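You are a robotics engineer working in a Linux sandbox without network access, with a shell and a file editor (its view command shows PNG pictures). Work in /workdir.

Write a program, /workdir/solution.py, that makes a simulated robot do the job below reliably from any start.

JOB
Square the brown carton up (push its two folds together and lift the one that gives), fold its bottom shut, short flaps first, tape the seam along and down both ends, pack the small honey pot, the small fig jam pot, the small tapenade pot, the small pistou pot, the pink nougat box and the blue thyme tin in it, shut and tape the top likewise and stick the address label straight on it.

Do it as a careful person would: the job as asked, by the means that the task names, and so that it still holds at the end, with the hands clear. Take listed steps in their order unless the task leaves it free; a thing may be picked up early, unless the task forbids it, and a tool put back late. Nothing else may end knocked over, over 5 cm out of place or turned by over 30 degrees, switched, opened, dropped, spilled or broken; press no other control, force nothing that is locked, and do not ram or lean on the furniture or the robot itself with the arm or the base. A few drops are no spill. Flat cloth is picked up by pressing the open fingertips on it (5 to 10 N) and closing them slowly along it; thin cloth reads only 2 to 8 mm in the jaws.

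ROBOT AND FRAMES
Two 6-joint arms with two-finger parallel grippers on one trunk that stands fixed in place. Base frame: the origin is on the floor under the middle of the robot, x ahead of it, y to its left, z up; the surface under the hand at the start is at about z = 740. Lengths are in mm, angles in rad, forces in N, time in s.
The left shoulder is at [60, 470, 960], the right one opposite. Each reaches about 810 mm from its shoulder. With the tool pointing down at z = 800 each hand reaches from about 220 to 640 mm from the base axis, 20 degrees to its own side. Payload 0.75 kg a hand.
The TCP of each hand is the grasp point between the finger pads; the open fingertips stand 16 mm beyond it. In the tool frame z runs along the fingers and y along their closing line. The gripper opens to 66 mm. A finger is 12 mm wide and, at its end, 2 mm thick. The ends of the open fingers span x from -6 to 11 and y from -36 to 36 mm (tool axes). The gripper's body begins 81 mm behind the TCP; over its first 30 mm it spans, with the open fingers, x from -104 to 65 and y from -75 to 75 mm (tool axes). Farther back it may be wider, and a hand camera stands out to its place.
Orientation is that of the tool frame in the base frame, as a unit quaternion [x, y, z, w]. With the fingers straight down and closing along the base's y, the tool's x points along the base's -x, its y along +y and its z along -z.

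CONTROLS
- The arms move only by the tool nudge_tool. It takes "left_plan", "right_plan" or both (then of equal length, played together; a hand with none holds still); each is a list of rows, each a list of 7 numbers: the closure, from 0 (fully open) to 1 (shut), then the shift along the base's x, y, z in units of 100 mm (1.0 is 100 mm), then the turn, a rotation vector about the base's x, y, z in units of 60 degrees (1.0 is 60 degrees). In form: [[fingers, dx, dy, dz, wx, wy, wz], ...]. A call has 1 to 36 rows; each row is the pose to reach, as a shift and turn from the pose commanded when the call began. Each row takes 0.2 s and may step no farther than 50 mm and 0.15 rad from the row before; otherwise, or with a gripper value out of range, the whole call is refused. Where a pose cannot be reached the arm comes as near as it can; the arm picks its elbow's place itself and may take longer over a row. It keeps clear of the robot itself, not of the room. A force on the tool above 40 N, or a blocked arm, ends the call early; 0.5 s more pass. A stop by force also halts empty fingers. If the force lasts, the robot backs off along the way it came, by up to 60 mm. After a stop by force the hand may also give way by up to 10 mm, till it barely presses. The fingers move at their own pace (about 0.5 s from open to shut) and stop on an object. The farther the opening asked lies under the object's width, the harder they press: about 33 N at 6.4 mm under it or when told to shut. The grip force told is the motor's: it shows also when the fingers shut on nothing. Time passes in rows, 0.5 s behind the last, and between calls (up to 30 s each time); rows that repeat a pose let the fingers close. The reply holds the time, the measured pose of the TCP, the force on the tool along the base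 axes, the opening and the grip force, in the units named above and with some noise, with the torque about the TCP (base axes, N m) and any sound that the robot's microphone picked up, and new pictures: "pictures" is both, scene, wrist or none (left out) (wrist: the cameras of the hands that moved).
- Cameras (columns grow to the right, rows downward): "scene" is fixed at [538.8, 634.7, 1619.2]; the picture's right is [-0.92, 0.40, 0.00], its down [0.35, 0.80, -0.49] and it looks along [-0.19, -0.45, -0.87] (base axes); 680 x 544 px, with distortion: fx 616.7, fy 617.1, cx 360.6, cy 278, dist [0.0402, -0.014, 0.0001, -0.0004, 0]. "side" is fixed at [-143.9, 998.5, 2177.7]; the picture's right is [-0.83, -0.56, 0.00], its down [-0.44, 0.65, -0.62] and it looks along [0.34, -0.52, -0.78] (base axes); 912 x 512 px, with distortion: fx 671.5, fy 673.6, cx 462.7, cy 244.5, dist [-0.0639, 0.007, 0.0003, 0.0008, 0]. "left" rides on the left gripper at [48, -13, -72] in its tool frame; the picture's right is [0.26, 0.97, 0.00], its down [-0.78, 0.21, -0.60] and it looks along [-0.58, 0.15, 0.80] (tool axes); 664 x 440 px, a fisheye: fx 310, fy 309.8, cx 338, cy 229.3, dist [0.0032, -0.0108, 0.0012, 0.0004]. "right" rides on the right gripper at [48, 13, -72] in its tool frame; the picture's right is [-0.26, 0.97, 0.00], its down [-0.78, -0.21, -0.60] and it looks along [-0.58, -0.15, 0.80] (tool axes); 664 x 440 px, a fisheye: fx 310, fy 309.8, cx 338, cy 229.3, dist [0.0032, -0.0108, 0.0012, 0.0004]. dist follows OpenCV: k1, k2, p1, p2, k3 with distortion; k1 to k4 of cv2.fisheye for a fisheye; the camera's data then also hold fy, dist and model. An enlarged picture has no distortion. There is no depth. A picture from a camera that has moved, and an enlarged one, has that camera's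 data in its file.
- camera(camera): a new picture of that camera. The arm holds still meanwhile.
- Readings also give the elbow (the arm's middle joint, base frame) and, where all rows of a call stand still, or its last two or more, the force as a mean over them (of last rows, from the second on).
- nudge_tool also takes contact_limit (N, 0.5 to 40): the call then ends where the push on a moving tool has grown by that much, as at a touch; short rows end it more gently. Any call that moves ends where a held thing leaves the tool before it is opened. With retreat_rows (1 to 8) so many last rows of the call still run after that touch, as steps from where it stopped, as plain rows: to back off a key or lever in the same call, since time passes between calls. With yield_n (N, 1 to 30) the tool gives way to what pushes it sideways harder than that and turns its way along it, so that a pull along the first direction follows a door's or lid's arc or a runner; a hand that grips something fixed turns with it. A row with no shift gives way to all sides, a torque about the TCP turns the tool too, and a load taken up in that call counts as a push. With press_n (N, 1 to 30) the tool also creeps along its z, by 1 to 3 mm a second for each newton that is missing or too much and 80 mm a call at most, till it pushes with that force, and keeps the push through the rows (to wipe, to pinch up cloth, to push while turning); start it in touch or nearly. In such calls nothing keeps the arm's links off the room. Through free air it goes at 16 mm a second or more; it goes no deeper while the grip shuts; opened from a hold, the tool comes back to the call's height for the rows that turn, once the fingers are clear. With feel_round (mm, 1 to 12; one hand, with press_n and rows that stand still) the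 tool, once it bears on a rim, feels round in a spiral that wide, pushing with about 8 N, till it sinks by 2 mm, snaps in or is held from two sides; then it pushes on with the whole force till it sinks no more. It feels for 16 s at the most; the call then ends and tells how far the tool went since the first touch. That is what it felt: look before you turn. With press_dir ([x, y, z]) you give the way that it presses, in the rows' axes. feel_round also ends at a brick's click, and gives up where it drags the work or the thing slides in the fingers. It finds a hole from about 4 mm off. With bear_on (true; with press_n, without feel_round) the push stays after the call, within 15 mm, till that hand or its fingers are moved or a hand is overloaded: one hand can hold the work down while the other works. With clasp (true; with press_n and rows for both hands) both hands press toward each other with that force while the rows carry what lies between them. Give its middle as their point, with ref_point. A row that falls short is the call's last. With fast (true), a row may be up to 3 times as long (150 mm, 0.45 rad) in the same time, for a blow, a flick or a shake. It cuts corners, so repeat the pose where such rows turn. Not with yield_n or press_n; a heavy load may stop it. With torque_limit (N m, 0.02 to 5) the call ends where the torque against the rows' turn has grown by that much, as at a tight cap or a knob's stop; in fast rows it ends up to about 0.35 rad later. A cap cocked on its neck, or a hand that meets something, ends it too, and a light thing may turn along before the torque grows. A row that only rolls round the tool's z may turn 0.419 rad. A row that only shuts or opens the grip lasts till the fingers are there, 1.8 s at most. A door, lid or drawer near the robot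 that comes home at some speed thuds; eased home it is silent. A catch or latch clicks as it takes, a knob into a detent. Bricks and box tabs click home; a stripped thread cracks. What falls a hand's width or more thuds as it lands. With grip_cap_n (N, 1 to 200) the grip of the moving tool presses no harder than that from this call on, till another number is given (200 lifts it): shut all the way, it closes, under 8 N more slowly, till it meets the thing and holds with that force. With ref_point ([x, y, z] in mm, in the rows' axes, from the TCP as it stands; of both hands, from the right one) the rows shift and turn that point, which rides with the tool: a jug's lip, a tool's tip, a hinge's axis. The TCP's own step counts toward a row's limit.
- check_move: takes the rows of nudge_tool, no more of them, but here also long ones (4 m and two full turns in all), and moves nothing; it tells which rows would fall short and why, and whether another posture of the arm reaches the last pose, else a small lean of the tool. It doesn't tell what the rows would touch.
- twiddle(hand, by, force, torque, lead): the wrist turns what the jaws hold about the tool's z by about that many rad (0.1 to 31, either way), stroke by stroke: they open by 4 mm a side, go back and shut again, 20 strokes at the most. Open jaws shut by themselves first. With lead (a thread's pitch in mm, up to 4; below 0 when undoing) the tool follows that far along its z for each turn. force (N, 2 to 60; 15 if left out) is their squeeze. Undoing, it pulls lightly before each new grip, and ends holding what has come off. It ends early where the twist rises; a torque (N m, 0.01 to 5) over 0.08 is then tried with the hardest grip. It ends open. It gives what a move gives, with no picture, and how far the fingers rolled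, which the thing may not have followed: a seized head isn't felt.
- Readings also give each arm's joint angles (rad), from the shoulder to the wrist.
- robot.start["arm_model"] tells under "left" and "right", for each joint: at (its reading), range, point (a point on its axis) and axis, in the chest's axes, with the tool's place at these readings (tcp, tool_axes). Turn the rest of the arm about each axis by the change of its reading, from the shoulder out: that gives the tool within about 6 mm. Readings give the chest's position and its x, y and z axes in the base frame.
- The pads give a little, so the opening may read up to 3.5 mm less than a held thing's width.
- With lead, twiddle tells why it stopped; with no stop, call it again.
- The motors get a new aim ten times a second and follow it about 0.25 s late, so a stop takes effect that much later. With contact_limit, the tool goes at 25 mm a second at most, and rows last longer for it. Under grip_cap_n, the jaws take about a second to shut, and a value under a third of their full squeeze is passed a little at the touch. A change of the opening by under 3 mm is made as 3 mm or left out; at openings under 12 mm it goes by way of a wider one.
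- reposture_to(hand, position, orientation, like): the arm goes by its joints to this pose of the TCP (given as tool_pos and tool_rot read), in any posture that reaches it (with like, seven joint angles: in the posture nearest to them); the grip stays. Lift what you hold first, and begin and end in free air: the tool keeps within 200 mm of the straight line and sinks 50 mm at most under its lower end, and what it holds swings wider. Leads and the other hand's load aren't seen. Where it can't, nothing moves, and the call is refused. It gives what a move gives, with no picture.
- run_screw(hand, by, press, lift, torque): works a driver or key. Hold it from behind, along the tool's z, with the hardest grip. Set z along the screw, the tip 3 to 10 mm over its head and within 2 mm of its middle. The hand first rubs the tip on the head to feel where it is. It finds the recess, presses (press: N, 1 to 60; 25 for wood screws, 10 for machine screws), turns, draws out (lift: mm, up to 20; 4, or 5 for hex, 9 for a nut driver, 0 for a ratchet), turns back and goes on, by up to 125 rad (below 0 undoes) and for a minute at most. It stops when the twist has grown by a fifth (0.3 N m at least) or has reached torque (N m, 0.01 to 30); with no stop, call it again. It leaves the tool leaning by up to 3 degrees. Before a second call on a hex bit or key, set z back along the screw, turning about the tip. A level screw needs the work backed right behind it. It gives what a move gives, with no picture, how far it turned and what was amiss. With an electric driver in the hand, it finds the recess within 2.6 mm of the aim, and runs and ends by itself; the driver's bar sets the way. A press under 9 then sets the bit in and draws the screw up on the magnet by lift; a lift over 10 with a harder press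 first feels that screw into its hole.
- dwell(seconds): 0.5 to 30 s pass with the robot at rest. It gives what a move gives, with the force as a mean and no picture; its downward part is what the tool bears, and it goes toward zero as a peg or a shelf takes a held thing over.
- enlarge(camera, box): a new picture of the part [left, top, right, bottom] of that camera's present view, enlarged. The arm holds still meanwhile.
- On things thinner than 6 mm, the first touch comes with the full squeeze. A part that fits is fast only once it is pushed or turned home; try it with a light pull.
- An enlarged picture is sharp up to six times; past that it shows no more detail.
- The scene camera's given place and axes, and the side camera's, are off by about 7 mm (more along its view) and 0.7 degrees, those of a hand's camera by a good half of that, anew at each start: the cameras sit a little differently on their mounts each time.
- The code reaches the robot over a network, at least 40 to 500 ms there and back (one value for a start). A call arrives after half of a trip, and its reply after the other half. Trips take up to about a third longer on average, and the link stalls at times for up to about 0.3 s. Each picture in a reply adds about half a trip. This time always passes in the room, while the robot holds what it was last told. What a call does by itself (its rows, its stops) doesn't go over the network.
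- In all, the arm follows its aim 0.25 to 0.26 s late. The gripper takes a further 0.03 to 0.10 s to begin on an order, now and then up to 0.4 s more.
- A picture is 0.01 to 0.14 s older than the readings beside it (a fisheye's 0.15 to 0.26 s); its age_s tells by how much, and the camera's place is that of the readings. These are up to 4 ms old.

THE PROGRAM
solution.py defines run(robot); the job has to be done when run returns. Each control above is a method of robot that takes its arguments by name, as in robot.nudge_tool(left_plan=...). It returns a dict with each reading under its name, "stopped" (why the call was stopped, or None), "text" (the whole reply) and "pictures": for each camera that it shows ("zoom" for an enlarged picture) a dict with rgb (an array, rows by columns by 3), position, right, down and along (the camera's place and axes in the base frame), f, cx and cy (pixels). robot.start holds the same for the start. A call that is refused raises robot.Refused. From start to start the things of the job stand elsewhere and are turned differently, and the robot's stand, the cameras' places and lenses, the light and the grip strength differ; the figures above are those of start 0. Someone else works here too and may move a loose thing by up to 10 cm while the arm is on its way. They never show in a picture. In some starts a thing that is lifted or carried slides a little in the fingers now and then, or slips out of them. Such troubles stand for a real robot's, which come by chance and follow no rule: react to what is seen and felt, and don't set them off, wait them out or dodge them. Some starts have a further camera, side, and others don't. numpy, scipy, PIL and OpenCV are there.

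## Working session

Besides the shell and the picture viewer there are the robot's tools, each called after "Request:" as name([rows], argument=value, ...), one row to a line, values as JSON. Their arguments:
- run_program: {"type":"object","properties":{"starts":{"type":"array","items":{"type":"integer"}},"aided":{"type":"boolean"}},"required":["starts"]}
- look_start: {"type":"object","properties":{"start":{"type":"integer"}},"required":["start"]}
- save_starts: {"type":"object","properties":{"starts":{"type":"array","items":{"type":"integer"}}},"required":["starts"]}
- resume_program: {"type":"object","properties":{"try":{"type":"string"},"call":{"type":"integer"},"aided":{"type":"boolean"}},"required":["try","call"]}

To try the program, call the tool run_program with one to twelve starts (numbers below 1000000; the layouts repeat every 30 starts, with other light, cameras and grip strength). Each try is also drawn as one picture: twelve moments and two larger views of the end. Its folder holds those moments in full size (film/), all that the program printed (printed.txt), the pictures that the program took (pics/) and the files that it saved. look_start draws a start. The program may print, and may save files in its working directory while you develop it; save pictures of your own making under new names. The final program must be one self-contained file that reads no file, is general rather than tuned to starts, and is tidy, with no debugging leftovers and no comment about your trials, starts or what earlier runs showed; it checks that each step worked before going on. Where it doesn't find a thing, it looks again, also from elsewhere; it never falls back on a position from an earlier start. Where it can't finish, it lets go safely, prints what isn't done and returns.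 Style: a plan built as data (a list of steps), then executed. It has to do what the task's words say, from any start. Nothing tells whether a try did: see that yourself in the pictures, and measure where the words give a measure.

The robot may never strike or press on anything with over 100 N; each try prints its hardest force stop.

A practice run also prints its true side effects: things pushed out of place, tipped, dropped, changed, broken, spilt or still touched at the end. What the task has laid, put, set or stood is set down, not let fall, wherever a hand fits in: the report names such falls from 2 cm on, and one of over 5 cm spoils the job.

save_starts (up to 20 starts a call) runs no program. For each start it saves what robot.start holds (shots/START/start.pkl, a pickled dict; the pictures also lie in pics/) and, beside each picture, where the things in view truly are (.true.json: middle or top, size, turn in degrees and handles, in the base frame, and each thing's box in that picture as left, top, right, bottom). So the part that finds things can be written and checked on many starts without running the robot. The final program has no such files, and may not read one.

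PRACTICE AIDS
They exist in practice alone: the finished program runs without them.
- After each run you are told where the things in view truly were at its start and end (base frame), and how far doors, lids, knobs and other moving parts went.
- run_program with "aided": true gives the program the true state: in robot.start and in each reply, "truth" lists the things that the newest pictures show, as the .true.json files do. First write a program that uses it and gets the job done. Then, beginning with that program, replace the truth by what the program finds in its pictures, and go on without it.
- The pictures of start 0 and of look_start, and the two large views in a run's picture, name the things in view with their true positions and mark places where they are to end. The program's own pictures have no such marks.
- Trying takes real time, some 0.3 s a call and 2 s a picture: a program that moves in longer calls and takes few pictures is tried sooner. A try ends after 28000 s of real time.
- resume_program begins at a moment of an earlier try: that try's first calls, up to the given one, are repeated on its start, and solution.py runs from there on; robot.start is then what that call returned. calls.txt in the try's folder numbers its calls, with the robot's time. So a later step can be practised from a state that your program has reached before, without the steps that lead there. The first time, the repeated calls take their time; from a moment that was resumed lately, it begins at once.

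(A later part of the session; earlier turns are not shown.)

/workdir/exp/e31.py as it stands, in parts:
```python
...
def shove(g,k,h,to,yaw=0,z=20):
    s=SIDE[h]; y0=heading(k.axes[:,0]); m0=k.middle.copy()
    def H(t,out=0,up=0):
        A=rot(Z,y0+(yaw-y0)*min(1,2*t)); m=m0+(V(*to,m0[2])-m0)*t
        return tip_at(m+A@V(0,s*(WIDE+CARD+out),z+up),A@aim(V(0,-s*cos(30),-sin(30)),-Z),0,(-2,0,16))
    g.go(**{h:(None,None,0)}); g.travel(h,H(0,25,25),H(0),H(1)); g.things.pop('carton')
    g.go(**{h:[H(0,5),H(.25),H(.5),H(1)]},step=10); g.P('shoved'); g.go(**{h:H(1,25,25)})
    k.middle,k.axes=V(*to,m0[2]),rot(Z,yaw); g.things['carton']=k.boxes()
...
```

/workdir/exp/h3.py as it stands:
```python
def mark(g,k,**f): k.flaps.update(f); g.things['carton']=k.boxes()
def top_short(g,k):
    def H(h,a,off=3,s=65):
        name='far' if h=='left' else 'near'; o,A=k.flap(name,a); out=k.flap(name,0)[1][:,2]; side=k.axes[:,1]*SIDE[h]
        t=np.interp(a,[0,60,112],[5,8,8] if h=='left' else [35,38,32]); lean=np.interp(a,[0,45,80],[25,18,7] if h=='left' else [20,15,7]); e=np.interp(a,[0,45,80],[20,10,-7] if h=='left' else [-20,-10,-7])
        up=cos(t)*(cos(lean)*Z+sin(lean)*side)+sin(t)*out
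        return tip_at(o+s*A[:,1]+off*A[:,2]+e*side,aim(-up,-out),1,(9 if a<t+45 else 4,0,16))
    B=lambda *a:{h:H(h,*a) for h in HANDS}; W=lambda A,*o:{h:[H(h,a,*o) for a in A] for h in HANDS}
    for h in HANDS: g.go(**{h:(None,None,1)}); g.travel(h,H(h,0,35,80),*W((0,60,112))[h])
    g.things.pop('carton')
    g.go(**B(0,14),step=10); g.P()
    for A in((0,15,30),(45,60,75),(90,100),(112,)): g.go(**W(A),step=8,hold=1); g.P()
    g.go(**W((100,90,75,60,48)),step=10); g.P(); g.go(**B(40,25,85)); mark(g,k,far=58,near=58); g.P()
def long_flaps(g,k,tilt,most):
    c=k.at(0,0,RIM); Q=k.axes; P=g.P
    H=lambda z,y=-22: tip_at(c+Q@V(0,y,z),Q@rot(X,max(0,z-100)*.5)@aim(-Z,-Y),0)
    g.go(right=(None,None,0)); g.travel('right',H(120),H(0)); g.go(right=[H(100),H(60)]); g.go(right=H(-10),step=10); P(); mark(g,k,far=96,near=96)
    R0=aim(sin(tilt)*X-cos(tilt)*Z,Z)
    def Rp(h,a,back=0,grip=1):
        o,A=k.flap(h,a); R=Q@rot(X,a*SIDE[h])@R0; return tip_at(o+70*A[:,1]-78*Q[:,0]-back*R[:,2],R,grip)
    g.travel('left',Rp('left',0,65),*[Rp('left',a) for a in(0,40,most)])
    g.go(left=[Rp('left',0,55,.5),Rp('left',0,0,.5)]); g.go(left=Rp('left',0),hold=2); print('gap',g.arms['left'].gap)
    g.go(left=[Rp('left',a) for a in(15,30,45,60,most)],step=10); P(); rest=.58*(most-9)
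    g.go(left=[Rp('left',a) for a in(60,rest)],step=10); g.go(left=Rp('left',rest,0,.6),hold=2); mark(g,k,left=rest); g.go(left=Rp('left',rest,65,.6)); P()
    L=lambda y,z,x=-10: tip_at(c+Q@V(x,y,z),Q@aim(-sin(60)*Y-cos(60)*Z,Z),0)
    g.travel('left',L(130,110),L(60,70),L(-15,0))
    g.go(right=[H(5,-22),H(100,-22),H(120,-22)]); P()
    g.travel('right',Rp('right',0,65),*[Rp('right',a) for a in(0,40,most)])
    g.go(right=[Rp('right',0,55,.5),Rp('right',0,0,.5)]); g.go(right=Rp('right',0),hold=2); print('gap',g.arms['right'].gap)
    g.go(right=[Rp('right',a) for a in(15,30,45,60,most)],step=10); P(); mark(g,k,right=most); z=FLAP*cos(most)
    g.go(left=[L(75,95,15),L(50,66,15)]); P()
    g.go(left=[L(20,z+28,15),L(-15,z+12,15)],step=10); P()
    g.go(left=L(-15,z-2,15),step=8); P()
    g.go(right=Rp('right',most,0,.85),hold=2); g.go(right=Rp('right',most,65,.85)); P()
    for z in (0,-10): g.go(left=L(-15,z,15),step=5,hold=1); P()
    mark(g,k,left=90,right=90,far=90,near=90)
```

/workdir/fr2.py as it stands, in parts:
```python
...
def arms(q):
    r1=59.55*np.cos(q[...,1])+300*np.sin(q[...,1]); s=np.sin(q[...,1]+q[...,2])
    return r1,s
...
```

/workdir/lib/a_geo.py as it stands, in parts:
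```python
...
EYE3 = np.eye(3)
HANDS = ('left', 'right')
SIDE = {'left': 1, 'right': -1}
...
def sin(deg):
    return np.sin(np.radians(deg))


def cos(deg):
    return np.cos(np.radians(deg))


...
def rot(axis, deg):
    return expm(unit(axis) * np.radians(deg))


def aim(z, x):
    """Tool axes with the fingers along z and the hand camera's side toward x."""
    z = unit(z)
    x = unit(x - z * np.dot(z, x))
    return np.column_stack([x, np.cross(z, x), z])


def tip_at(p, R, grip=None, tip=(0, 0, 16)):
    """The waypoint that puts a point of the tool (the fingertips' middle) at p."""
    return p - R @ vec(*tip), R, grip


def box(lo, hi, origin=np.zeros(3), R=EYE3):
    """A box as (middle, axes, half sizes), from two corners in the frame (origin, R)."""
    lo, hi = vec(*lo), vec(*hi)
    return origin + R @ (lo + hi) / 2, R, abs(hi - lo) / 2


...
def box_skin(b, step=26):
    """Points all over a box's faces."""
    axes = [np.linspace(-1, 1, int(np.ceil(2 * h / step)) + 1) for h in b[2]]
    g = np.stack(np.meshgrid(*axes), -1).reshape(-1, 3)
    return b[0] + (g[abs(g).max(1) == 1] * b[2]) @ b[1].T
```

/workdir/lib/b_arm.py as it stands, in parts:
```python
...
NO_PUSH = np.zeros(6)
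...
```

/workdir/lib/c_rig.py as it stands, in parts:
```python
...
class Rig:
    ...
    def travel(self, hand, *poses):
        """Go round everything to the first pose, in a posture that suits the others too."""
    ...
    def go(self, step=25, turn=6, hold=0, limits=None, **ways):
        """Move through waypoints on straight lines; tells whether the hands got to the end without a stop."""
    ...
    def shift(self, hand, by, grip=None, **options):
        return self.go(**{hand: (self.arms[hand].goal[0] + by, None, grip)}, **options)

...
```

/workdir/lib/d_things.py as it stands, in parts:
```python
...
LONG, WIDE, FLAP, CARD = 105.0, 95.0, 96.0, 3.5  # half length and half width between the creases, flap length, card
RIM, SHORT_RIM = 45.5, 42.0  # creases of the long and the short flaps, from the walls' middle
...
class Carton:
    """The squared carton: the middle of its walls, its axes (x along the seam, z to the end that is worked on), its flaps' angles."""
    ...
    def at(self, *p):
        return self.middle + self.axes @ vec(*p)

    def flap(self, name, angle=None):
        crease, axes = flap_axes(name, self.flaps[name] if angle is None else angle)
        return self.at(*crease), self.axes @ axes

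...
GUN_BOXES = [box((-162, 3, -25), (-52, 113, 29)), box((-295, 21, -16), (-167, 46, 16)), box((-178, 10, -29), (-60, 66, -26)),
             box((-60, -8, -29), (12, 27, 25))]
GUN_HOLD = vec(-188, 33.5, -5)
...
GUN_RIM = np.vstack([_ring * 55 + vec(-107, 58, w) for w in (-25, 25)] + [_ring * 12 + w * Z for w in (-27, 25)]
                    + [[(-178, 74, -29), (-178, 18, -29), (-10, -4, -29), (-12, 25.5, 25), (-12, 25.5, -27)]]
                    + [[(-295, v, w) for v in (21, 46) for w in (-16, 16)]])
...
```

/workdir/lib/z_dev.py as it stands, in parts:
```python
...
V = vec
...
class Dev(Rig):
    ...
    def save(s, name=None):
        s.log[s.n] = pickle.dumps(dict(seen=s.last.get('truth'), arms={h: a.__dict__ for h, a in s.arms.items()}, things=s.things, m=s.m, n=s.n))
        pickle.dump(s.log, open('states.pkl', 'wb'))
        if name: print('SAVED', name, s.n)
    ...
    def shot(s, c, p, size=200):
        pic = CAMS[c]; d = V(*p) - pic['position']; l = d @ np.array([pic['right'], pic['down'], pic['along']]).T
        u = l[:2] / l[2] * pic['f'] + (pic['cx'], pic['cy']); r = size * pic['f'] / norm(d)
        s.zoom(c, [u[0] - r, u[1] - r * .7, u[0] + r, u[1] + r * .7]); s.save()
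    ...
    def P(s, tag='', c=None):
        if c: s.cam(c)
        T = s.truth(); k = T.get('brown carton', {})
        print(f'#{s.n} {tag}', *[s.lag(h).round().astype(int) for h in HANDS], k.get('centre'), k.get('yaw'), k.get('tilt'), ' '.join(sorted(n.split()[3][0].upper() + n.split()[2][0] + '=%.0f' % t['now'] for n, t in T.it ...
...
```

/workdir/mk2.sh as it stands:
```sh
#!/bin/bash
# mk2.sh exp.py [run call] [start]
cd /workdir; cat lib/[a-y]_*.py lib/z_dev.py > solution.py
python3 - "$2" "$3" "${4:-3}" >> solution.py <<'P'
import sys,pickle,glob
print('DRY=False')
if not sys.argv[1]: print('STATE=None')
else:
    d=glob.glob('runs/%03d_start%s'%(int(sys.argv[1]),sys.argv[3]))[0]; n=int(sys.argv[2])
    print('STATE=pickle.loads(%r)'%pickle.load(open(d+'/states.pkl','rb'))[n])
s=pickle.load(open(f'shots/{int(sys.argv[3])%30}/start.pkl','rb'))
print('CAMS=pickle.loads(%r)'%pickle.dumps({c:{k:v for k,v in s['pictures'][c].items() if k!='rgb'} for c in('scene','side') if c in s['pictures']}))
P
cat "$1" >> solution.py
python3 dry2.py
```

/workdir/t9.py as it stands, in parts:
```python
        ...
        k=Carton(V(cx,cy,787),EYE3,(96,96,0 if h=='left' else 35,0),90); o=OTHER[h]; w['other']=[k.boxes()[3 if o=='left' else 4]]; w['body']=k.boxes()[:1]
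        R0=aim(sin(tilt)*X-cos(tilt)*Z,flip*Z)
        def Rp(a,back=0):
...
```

```bash
cd /workdir; python3 - <<'E'
s=open('exp/h3.py').read()
s=s.replace("H(h,0,35,80)","H(h,0,14,105 if h=='left' else 80)").replace("[5,8,8]","[0,8,8]")
s+='''def push_long(g,k):
    def H(h,a,off=3,s=65):
        o,A=k.flap(h,a); out=k.axes[:,1]*SIDE[h]; t=55
        return tip_at(o+s*A[:,1]+off*A[:,2],aim(-cos(t)*Z-sin(t)*out,Z),1,(9 if a<t-10 else 0,0,16))
    B=lambda *a:{h:H(h,*a) for h in HANDS}; W=lambda A,*o:{h:[H(h,a,*o) for a in A] for h in HANDS}
    for h in HANDS: g.go(**{h:(None,None,1)}); g.travel(h,H(h,0,35,80),*W((0,60,90))[h])
    g.things.pop('carton'); g.go(**B(0,14),step=10); g.P()
    for A in((0,10),(20,),(30,),(40,)): g.go(**W(A),step=8,hold=1); g.P()
    g.shot('scene',k.at(0,0,60),200); g.go(**B(20,30)); g.P(); return
'''
open('exp/h3.py','w').write(s)
E
cat exp/h2.py exp/h3.py > exp/e31.py; cat >> exp/e31.py <<'E'
def run(robot):
    g=Dev(robot); k=Carton(V(398.5,74,787),rot(Z,0),(0,0,0,0),90); mark(g,k); g.things['card']=[box((680,-400,740),(900,500,1100))]
    top_short(g,k); g.save('short')
    push_long(g,k)
E
./mk2.sh exp/e31.py 56 283
```

```text
dry ok, 58 s
travel left 2 legs 0.1s [[31, 44, 46, 22, 78, 20], [42, 53, 51, 11, 79, 30]]
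travel right 4 legs 2.0s [[80, 36, 72, -39, 52, -73], [71, 53, 58, -33, 55, -90]]
travel left 2 legs 0.3s [[14, 15, 118, 70, 60, 49], [29, 30, 110, 85, 48, 43]]
travel right 3 legs 0.7s [[34, 22, 106, -102, -46, -111], [45, 40, 89, -97, -37, -109]]
```

Request:
resume_program(try="runs/056_start3", call=283, aided=true)

```text
start 3: the program ran to its end; ended at 669 s after 29 calls; force stops 0; side effects: none; picture: runs/057_start3/film.png
truly, at the start (base frame, mm): brown carton middle [440.0, 125.0, 742.0], turned -90.0 degrees; small honey pot middle [395.0, 328.0, 769.0], turned -179.0 degrees; brown carton inside top [400.0, 125.0, 838.0], turned -90.0 degrees; small fig jam pot middle [307.0, 326.0, 769.0], turned -179.0 degrees; small tapenade pot middle [393.0, 410.0, 769.0], turned -179.0 degrees; small pistou pot middle [305.0, 408.0, 769.0], turned -179.0 degrees; pink nougat box middle [392.0, 492.0, 762.0], turned -179.0 degrees; blue thyme tin middle [304.0, 490.0, 765.0], turned -179.0 degrees; address label middle [492.0, -265.0, 815.0], turned -90.0 degrees; brown carton back bottom flap middle [346.0, -65.0, 752.0], turned to 0.0 degrees (shut 90.0, open 0.0); brown carton back wall middle [440.0, -65.0, 752.0], turned to 178.0 degrees (shut 90.0, open 0.0); brown carton left bottom flap middle [350.0, 135.0, 749.0], turned to 0.0 degrees (shut 90.0, open 0.0); brown carton front bottom flap middle [346.0, 125.0, 742.0], turned to 0.0 degrees (shut 90.0, open 0.0); brown carton left wall middle [440.0, 135.0, 749.0], turned to 2.0 degrees (shut 90.0, open 0.0); preserves board middle [349.0, 409.0, 744.0], turned -179.0 degrees; brown carton back top flap middle [534.0, -65.0, 752.0], turned to 0.0 degrees (shut 90.0,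 open 0.0)
truly, at the end (base frame, mm): brown carton middle [397.0, 171.0, 787.0], turned 1.0 degrees; small honey pot middle [469.0, 40.0, 768.0], turned 19.0 degrees; brown carton inside top [398.0, 75.0, 748.0], turned 1.0 degrees; small fig jam pot middle [467.0, 106.0, 768.0], turned 159.0 degrees; small tapenade pot middle [409.0, 38.0, 768.0], turned -163.0 degrees; small pistou pot middle [413.0, 110.0, 768.0], turned -179.0 degrees; pink nougat box middle [337.0, 40.0, 761.0], turned -94.0 degrees; blue thyme tin middle [341.0, 100.0, 764.0], turned 88.0 degrees; address label middle [492.0, -265.0, 815.0], turned -90.0 degrees; brown carton front top flap middle [397.0, 170.0, 881.0], turned to 1.4 degrees (shut 90.0, open 0.0); brown carton back top flap middle [400.0, -21.0, 881.0], turned to 1.4 degrees (shut 90.0, open 0.0); brown carton back wall middle [400.0, -22.0, 787.0], turned to 90.1 degrees (shut 90.0, open 0.0); brown carton right top flap middle [465.0, 76.0, 855.0], turned to 57.2 degrees (shut 90.0, open 0.0); brown carton left top flap middle [332.0, 73.0, 856.0], turned to 56.5 degrees (shut 90.0, open 0.0); brown carton front bottom flap middle [398.0, 123.0, 742.0], turned to 90.0 degrees (shut 90.0, open 0.0); brown carton back bottom flap middle [399.0, 26.0, 742.0], turned to 90.0 degrees (shut 90.0, open 0.0)
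truly, parts that move: brown carton back bottom flap turns from 90 (shut) to 0 (open) degrees: 0 at the start, 0 to 90.1 on the way, 90 at the end; brown carton back wall turns from 90 (shut) to 0 (open) degrees: 178 at the start, 90.1 to 178 on the way, 90.1 at the end; brown carton left bottom flap turns from 90 (shut) to 0 (open) degrees: 0 at the start, 0 to 89.9 on the way, 89.8 at the end; brown carton front bottom flap turns from 90 (shut) to 0 (open) degrees: 0 at the start, 0 to 90.1 on the way, 90 at the end; brown carton left wall turns from 90 (shut) to 0 (open) degrees: 2 at the start, 2 to 88.3 on the way, 88.3 at the end; brown carton back top flap turns from 90 (shut) to 0 (open) degrees: 0 at the start, -0.2 to 3.8 on the way, 1.4 at the end; brown carton front top flap turns from 90 (shut) to 0 (open) degrees: 1.4 at the start, 1.2 to 3.8 on the way, 1.4 at the end; brown carton left top flap turns from 90 (shut) to 0 (open) degrees: -0 at the start, -0 to 108.1 on the way, 56.5 at the end
#292  [0 1 2] [-2  1  1] [397.0, 171.0, 787.0] -1.0 90 Bl=90 Tf=1 Tr=1 Wl=88 Wr=88
#293  [14 11  6] [-23   9   2] [397.0, 171.0, 787.0] -1.0 90 Bl=90 Tf=1 Tl=14 Tr=16 Wl=88 Wr=88
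#294  [12 10  5] [-20  15  11] [397.0, 171.0, 787.0] -1.0 90 Bl=90 Tf=1 Tl=60 Tr=66 Wl=88 Wr=88
#295  [9 7 7] [-11  10   9] [397.0, 170.0, 787.0] -1.0 90 Bl=90 Br=90 Tf=1 Tl=96 Tr=94 Wl=88 Wr=88
#296  [7 6 7] [ 8 -1  5] [397.0, 170.0, 787.0] -1.0 90 Bf=90 Bl=90 Br=90 Tl=108 Tr=109 Wl=88 Wr=88
#297  [1 1 0] [0 0 1] [397.0, 170.0, 787.0] -1.0 90 Bl=90 Tf=1 Tl=57 Tr=57 Wl=88 Wr=88
#298  [0 1 0] [1 1 1] [397.0, 170.0, 787.0] -1.0 90 Bl=90 Tf=1 Tl=57 Tr=57 Wl=88 Wr=88
SAVED short 298
#306  [-1  1  0] [-1 -1  0] [397.0, 170.0, 787.0] -1.0 90 Bb=90 Bf=90 Tf=1 Tl=57 Tr=57 Wb=92
#307  [ 5 10 -2] [  7 -10  -4] [397.0, 171.0, 787.0] -1.0 90 Bb=90 Bf=90 Tb=1 Tf=1 Tl=57 Tr=57 Wb=92
#308  [12 21 -3] [ 19 -21  -7] [397.0, 171.0, 787.0] -1.0 90 Bb=90 Bf=90 Tb=1 Tf=1 Tl=57 Tr=57 Wb=92
#309  [20 32 -6] [ 28 -28  -8] [397.0, 172.0, 787.0] 0.0 90 Bb=90 Bf=90 Tb=3 Tf=3 Tl=58 Tr=57 Wb=91
#310  [27 41 -7] [ 38 -37  -9] [397.0, 172.0, 787.0] 1.0 90 Bb=90 Bf=90 Tb=4 Tf=4 Tl=58 Tr=57 Wb=90
#312  [0 0 0] [0 2 1] [397.0, 171.0, 787.0] 1.0 90 Bb=90 Bf=90 Tb=1 Tf=1 Tl=56 Tr=57 Wb=90
```

```bash
cd /workdir
python3 - <<'E'
s=open('exp/h3.py').read()
s=s[:s.index('def push_long')]
s=s.replace("def long_flaps(g,k,tilt,most):","def long_flaps(g,k,tilt,most,flip):").replace("R0=aim(sin(tilt)*X-cos(tilt)*Z,Z)","R0=aim(sin(tilt)*X-cos(tilt)*Z,flip*Z)")
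s=s.replace("tip_at(o+70*A[:,1]-78*Q[:,0]-back*R[:,2],R,grip)","tip_at(o+70*A[:,1]-78*Q[:,0]-back*R[:,2],R,grip,(3.5,0,16))")
s=s.replace("H=lambda z,y=-22: tip_at(c+Q@V(0,y,z),Q@rot(X,max(0,z-100)*.5)@aim(-Z,-Y),0)","H=lambda z,y=-22: tip_at(c+Q@V(0,y-max(0,z-65)*.5,z),Q@rot(X,max(0,z-50)*.3)@aim(-Z,-Y),0)")
s=s.replace("g.go(right=[H(100),H(60)])","g.go(right=[H(90),H(65)])").replace("[H(5,-22),H(100,-22),H(120,-22)]","[H(5),H(65),H(90),H(120)]")
s=s.replace("g.go(right=Rp('right',most,65,.85))","g.go(right=[Rp('right',most,38,.85),(Rp('right',most,38)[0]+V(-8,-25,50),None)])")
s=s.replace("g.go(left=[Rp('left',a) for a in(60,rest)],step=10)","g.go(left=[Rp('left',a) for a in(most-15,rest)],step=10)").replace("in(15,30,45,60,most)","in np.linspace(0,most,6)[1:]")
s=s.replace("[L(75,95,15),L(50,66,15)]","[L(85,100,15),L(55,z+32,15)]").replace("[L(20,z+28,15),L(-15,z+12,15)]","[L(20,z+18,15),L(-25,z+12,15)]").replace("L(-15,z-2,15),step=8","L(-25,z-4,15),step=8")
s+='''
GRIP=aim(-cos(20)*Z-sin(20)*X,-X); GUN_HOLD=V(-198,33.5,-5); GO=V(581.5,-450.5,769)
held=lambda o,G,grip=None:(o+G@GUN_HOLD,G@GRIP,grip)
def GW(th,ph,yaw,dz=0,dy=0,dx=-10):
    G=rot(Z,yaw)@rot(Y,ph)@rot(X,th); z=740-(GUN_RIM@G.T)[:,2].min()+dz
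    return held(V(GO[0]+dx,GO[1]+dy,z),G)
ROLL=[(0,0,0),(8,3,0),(16,6,0),(30,10,-3),(45,15,-6),(60,22,-10),(70,30,-14)]
def take_gun(g):
    p,R,_=held(GO,EYE3); g.travel('right',(p+90*Z,R),(p,R)); g.things.pop('gun')
    g.go(right=[(p+50*Z,R,.3),(p,R,.3)],step=15); g.go(right=(p,R,1),hold=3)
    a=g.arms['right']; a.cargo=(np.vstack([box_skin(b) for b in GUN_BOXES])-GUN_HOLD)@GRIP
    g.go(right=[GW(*r) for r in ROLL[1:]],step=10,turn=4); a.load=(.4,GRIP.T@V(85,15,-3))
    g.go(right=GW(75,35,-14,100),step=10,hold=2)
def put_gun(g):
    a=g.arms['right']
    g.go(right=[GW(85,40,-5,200,200),GW(75,35,-14,100),GW(70,30,-14,25)],step=15)
    g.go(right=GW(70,30,-14),step=6); a.load=None
    g.go(right=[GW(*r) for r in ROLL[-2::-1]],step=10,turn=4)
    g.go(right=(None,None,.3),hold=2); a.cargo=np.zeros((0,3)); g.shift('right',90*Z)
    g.things['gun']=[(GO+c_,R_,h_) for c_,R_,h_ in GUN_BOXES]
def tape(g,k,near=38,down=50,dy=-6):
    TOP=RIM+2; END=LONG+2; c=k.at(0,0,RIM); P=g.P
    def T(x,z,ph,fx=0,fz=0,slid=0):
        G=k.axes@rot(Y,ph)@rot(X,90); r=-G@(GUN_HOLD-slid*X); F=k.axes@V(fx,0,fz); M=np.cross(r,F)/1000
        t=(M+np.cross(G@V(85,15,0),3.9*Z)/1000)@G[:,2]; th=4*t
        return k.at(x,dy,z)-r,G@rot(Z,th)@GRIP,None,np.r_[F,M]
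    RL=aim(-sin(60)*Y-cos(60)*Z,Z)
    L=lambda y,z,x=-10,f=0,fx=0: (*tip_at(c+V(x,y,z),RL,0),V(fx,0,-f,0,0,0))
    g.go(left=[L(-15,3,15,2),L(-15,3,-10,2),L(-15,3,-10,18,2)],step=8); g.P()
    g.go(right=[T(END+40,TOP+40,70),T(END+22,TOP-45,100)],step=20,turn=4)
    g.go(right=[T(END+12,TOP-45,100),T(END+12,TOP-45,100,-6)],step=5,turn=3)
    for z in(-25,-5): g.go(right=T(END+12,TOP+z,100,-6),step=5)
    g.go(right=[T(END-2,TOP-5,100),T(END-10,TOP+22,100)],step=5,turn=3); P()
    g.go(right=[T(END-14,TOP+12,100),T(END-16,TOP+12,100,0,-8)],step=4)
    g.go(right=T(60,TOP+12,100,-1,-8),step=6)
    g.go(left=[L(-15,10),L(10,14),L(58,14,0),L(58,3,0,14)],step=8); g.P()
    g.go(right=T(-93,TOP+12,100,-1,-8),step=8)
    g.go(right=[T(-93,TOP+13,100),T(-93,TOP+14,70),T(-93,TOP+14,near)],step=10,turn=5,left=L(58,3,0,20,-2))
    g.go(right=[T(-112,TOP+14,near),T(-125,TOP+3,near),T(-125,TOP-10,near)],step=5)
    g.go(right=[T(-119,TOP-10,near),T(-119,TOP-10,near,6)],step=5,turn=3)
    for z in(-30,-down): g.go(right=T(-119,TOP+z,near,6),step=5)
    for x,ph,f in ((-119,48,4),(-121,56,4),(-124,64,4)): g.go(right=T(x,TOP-down,ph,f),step=8,turn=4)
    g.go(right=[T(-150,TOP-down+5,64),T(-170,TOP+40,64)],step=8,turn=4); P()
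    g.go(left=[(None,None,0,NO_PUSH),L(100,55)])
'''
open('exp/h3.py','w').write(s)
E
cat exp/h2.py exp/h3.py > exp/e31.py; cat >> exp/e31.py <<'E'
def run(robot):
    g=Dev(robot); k=Carton(V(398.5,74,787),rot(Z,0),(57,57,0,0),90); mark(g,k); g.things['card']=[box((680,-400,740),(900,500,1100))]
    g.travel('right',tip_at(V(330,-260,980),aim(-Z+.4*Y,-Y)))
    shove(g,k,'left',(398.5,-28)); g.save('atB')
    long_flaps(g,k,60,61,-1); g.shot('scene',k.middle,200); g.save('shut')
    take_gun(g); tape(g,k,42,48); g.shot('scene',k.middle,200); g.shot('side',k.middle,200); put_gun(g); g.save('taped')
E
./mk2.sh exp/e31.py 57 298
```

```text
dry ok, 175 s
travel right 2 legs 0.2s [[26, -10, 117, 23, 63, -71], [26, -10, 117, 23, 63, -71]]
travel left 3 legs 0.5s [[14, 29, 119, -96, -57, 29], [31, 38, 107, -83, -47, 33]]
travel right 1 legs 0.0s [[43, 21, 81, 18, 62, -52], [51, 43, 64, 1, 71, -38]]
near 310 right {'carton0': -10, 'carton1': -2, 'carton2': -2}
travel left 3 legs 2.0s [[86, 19, 106, -66, 71, 112], [82, 62, 52, -69, 101, 46]]
near 315 left {'carton3': -2}
near 316 left {'carton3': -1}
travel left 3 legs 0.8s [[28, 16, 111, 79, 53, 56], [44, 42, 90, 94, 40, 50]]
travel right 2 legs 0.2s [[87, 11, 120, -67, 67, 127], [81, 51, 76, -66, 94, 67]]
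near 327 right {'carton4': -2}
near 328 right {'carton4': -1}
near 329 left {'carton3': 3}
near 330 left {'carton3': -1}
near 331 left {'carton4': -1}
near 332 right {'carton4': 3}
near 333 right {'carton4': 3}
near 334 left {'carton0': -3, 'carton1': 4, 'carton3': -2, 'carton4': -1}
near 335 left {'carton0': -13, 'carton1': -2, 'carton2': -2, 'carton3': 1}
travel right 1 legs 0.0s [[7, 18, 110, 4, 70, 7], [7, 30, 112, 4, 56, 6]]
near 340 right {'table0': -2}
near 342 left {'carton0': -7, 'carton1': -2, 'carton2': -2, 'carton3': 0, 'carton4': -2}
near 344 right {'carton0': -14, 'carton1': 1}
near 345 right {'carton0': -14, 'carton1': -2, 'carton3': 1, 'carton4': 1}
near 346 right {'carton0': -14, 'carton1': 1, 'carton3': 0, 'carton4': 0}
near 347 right {'carton0': -12, 'carton1': -1, 'carton3': -2, 'carton4': -2}
near 348 right {'carton0': -1, 'carton1': 1, 'carton3': -1, 'carton4': -1}
near 349 right {'carton0': -4, 'carton1': -2, 'carton3': -1, 'carton4': -1, 'arm': 12}
near 350 left {'carton0': 0, 'carton1': 1, 'carton2': 1, 'carton3': -2, 'carton4': -1, 'arm': -6}
near 351 right {'carton0': -3, 'carton1': -2, 'carton2': -2, 'carton3': -1, 'carton4': -1}
near 352 right {'carton0': -4, 'carton2': -2, 'carton3': -2, 'carton4': -2}
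near 352 left {'carton0': 0, 'carton1': 1, 'carton2': 1, 'carton3': -2, 'arm': -21}
near 353 right {'carton0': 0, 'carton2': 2, 'carton3': 3, 'carton4': 3}
near 354 right {'carton0': -6, 'carton2': -1, 'carton3': -2, 'carton4': -2}
near 355 right {'carton0': -16, 'carton2': -1, 'carton3': -1, 'carton4': -1}
near 356 right {'carton0': -20, 'carton2': 0, 'carton3': -1, 'carton4': -1}
near 357 right {'carton0': -26, 'carton2': 2}
near 358 right {'carton0': -27}
near 359 right {'carton0': -27}
near 360 right {'carton0': -16}
near 361 left {'carton0': 0, 'carton1': 1, 'carton2': 1, 'carton3': -2}
near 366 right {'table0': -2}
near 367 right {'table0': -2}
near 368 right {'table0': 0}
```

Request:
resume_program(try="runs/057_start3", call=298, aided=true)

```text
start 3: the program ran to its end; ended at 829 s after 72 calls; force stops 0; side effects: none; picture: runs/058_start3/film.png
truly, at the start (base frame, mm): brown carton middle [440.0, 125.0, 742.0], turned -90.0 degrees; small honey pot middle [395.0, 328.0, 769.0], turned -179.0 degrees; brown carton inside top [400.0, 125.0, 838.0], turned -90.0 degrees; small fig jam pot middle [307.0, 326.0, 769.0], turned -179.0 degrees; small tapenade pot middle [393.0, 410.0, 769.0], turned -179.0 degrees; small pistou pot middle [305.0, 408.0, 769.0], turned -179.0 degrees; pink nougat box middle [392.0, 492.0, 762.0], turned -179.0 degrees; blue thyme tin middle [304.0, 490.0, 765.0], turned -179.0 degrees; address label middle [492.0, -265.0, 815.0], turned -90.0 degrees; brown carton back bottom flap middle [346.0, -65.0, 752.0], turned to 0.0 degrees (shut 90.0, open 0.0); brown carton back wall middle [440.0, -65.0, 752.0], turned to 178.0 degrees (shut 90.0, open 0.0); brown carton left bottom flap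 middle [350.0, 135.0, 749.0], turned to 0.0 degrees (shut 90.0, open 0.0); brown carton front bottom flap middle [346.0, 125.0, 742.0], turned to 0.0 degrees (shut 90.0, open 0.0); brown carton left wall middle [440.0, 135.0, 749.0], turned to 2.0 degrees (shut 90.0, open 0.0); preserves board middle [349.0, 409.0, 744.0], turned -179.0 degrees; brown carton back top flap middle [534.0, -65.0, 752.0], turned to 0.0 degrees (shut 90.0, open 0.0)
truly, at the end (base frame, mm): brown carton middle [419.0, 72.0, 787.0], turned -8.0 degrees; small honey pot middle [470.0, -69.0, 768.0], turned 11.0 degrees; brown carton inside top [405.0, -24.0, 748.0], turned -8.0 degrees; small fig jam pot middle [477.0, -3.0, 768.0], turned 151.0 degrees; small tapenade pot middle [409.0, -62.0, 768.0], turned -172.0 degrees; small pistou pot middle [425.0, 9.0, 768.0], turned 172.0 degrees; pink nougat box middle [339.0, -49.0, 761.0], turned -102.0 degrees; blue thyme tin middle [352.0, 10.0, 764.0], turned 79.0 degrees; address label middle [492.0, -265.0, 815.0], turned -90.0 degrees; brown carton front top flap middle [412.0, 24.0, 833.0], turned to 90.2 degrees (shut 90.0, open 0.0); red tape gun middle [427.0, -398.0, 769.0], turned 0.0 degrees; brown carton left top flap middle [347.0, -16.0, 829.0], turned to 90.0 degrees (shut 90.0, open 0.0); brown carton right top flap middle [463.0, -33.0, 829.0], turned to 90.0 degrees (shut 90.0, open 0.0); brown carton front bottom flap middle [412.0, 24.0, 742.0], turned to 90.0 degrees (shut 90.0, open 0.0); brown carton left wall middle [299.0, -10.0, 787.0], turned to 89.9 degrees (shut 90.0, open 0.0); brown carton back top flap middle [398.0, -73.0, 833.0], turned to 90.2 degrees (shut 90.0, open 0.0)
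truly, parts that move: brown carton back bottom flap turns from 90 (shut) to 0 (open) degrees: 0 at the start, 0 to 90.1 on the way, 90 at the end; brown carton back wall turns from 90 (shut) to 0 (open) degrees: 178 at the start, 90 to 178 on the way, 90 at the end; brown carton left bottom flap turns from 90 (shut) to 0 (open) degrees: 0 at the start, 0 to 89.8 on the way, 89.8 at the end; brown carton front bottom flap turns from 90 (shut) to 0 (open) degrees: 0 at the start, 0 to 90 on the way, 90 at the end; brown carton left wall turns from 90 (shut) to 0 (open) degrees: 2 at the start, 2 to 90 on the way, 89.9 at the end; brown carton back top flap turns from 90 (shut) to 0 (open) degrees: 0 at the start, -1.4 to 90.3 on the way, 90.2 at the end; brown carton left top flap turns from 90 (shut) to 0 (open) degrees: -0 at the start, -0 to 108.1 on the way, 90 at the end; brown carton front top flap turns from 90 (shut) to 0 (open) degrees: 1.4 at the start, 1.2 to 90.3 on the way, 90.2 at the end
#305 shoved [ 1  4 -2] [ 1  1 -1] [396.0, 73.0, 787.0] 0.0 90 Bf=90 Bl=90 Br=90 Tf=1 Tl=57 Tr=57 Wr=88
SAVED atB 306
#310  [0 0 0] [1 1 5] [396.0, 73.0, 787.0] 0.0 90 Bb=90 Br=90 Tf=1 Tl=92 Tr=92 Wb=92
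gap 2.6
#316  [0 4 0] [1 1 4] [395.0, 73.0, 787.0] 1.0 90 Bb=90 Tf=60 Tl=93 Tr=92 Wb=92 Wl=88
#319  [ 1 -2  1] [1 1 4] [395.0, 72.0, 787.0] 1.0 90 Bb=90 Br=90 Tf=29 Tl=93 Tr=93 Wb=92
#324  [-4 -1  2] [ 2 -1  1] [395.0, 72.0, 787.0] 1.0 90 Tf=27 Tl=88 Tr=82 Wb=92 Wl=88 Wr=88
gap 2.6
#329  [-2 -1  3] [ 0  8 31] [432.0, 98.0, 787.0] -11.0 90 Bl=90 Tb=22 Tf=20 Tl=84 Tr=84 Wb=90 Wl=90
#330  [0 0 5] [ 1 13 29] [432.0, 98.0, 787.0] -11.0 90 Bl=90 Tb=27 Tf=26 Tl=85 Tr=85 Wb=90 Wl=90
#331  [1 0 4] [-1  8  8] [419.0, 74.0, 787.0] -9.0 90 Bl=90 Tb=52 Tf=44 Tl=88 Tr=88 Wb=90 Wl=90
#332  [ 2 -3 18] [0 6 7] [420.0, 72.0, 787.0] -9.0 90 Bl=90 Tb=51 Tf=45 Tl=88 Tr=88 Wb=90 Wl=90
#334  [ 1 -5 16] [0 1 1] [420.0, 72.0, 787.0] -8.0 90 Tb=53 Tf=47 Tl=88 Tr=88 Wb=90 Wl=90 Wr=90
#335  [ 4 -4 16] [0 0 2] [419.0, 71.0, 787.0] -8.0 90 Br=90 Tb=81 Tf=80 Tl=89 Tr=89 Wb=90 Wr=90
#336  [ 3 -5 14] [0 0 2] [419.0, 71.0, 787.0] -8.0 90 Br=90 Tb=90 Tf=88 Tl=90 Tr=90 Wb=90 Wr=90
SAVED shut 337
#343  [ 2 -2  0] [ 0 -2  1] [419.0, 71.0, 787.0] -8.0 90 Bl=90 Tb=90 Tf=88 Tl=90 Tr=90 Wb=90
   #345 ['heard: rip']
#348  [ 1 -2  0] [-1  0 -1] [418.0, 72.0, 787.0] -8.0 90 Bl=90 Tb=90 Tf=88 Tl=90 Tr=90 Wb=90
   #350 ['heard: rip']
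#351  [5 0 0] [-1  1 -3] [418.0, 72.0, 787.0] -8.0 90 Bf=90 Bl=90 Tb=90 Tf=90 Tl=90 Tr=90
   #352 ['heard: rip, rip, rip']
   #355 ['heard: rip']
   #356 ['heard: rip']
   #358 ['heard: rip']
   #361 ['heard: rip']
#361  [ 6 -1  0] [-1 -1  2] [419.0, 72.0, 787.0] -8.0 90 Bf=90 Bl=90 Tb=90 Tf=90 Tl=90 Tr=90
   #365 ['heard: snap']
SAVED taped 370
```

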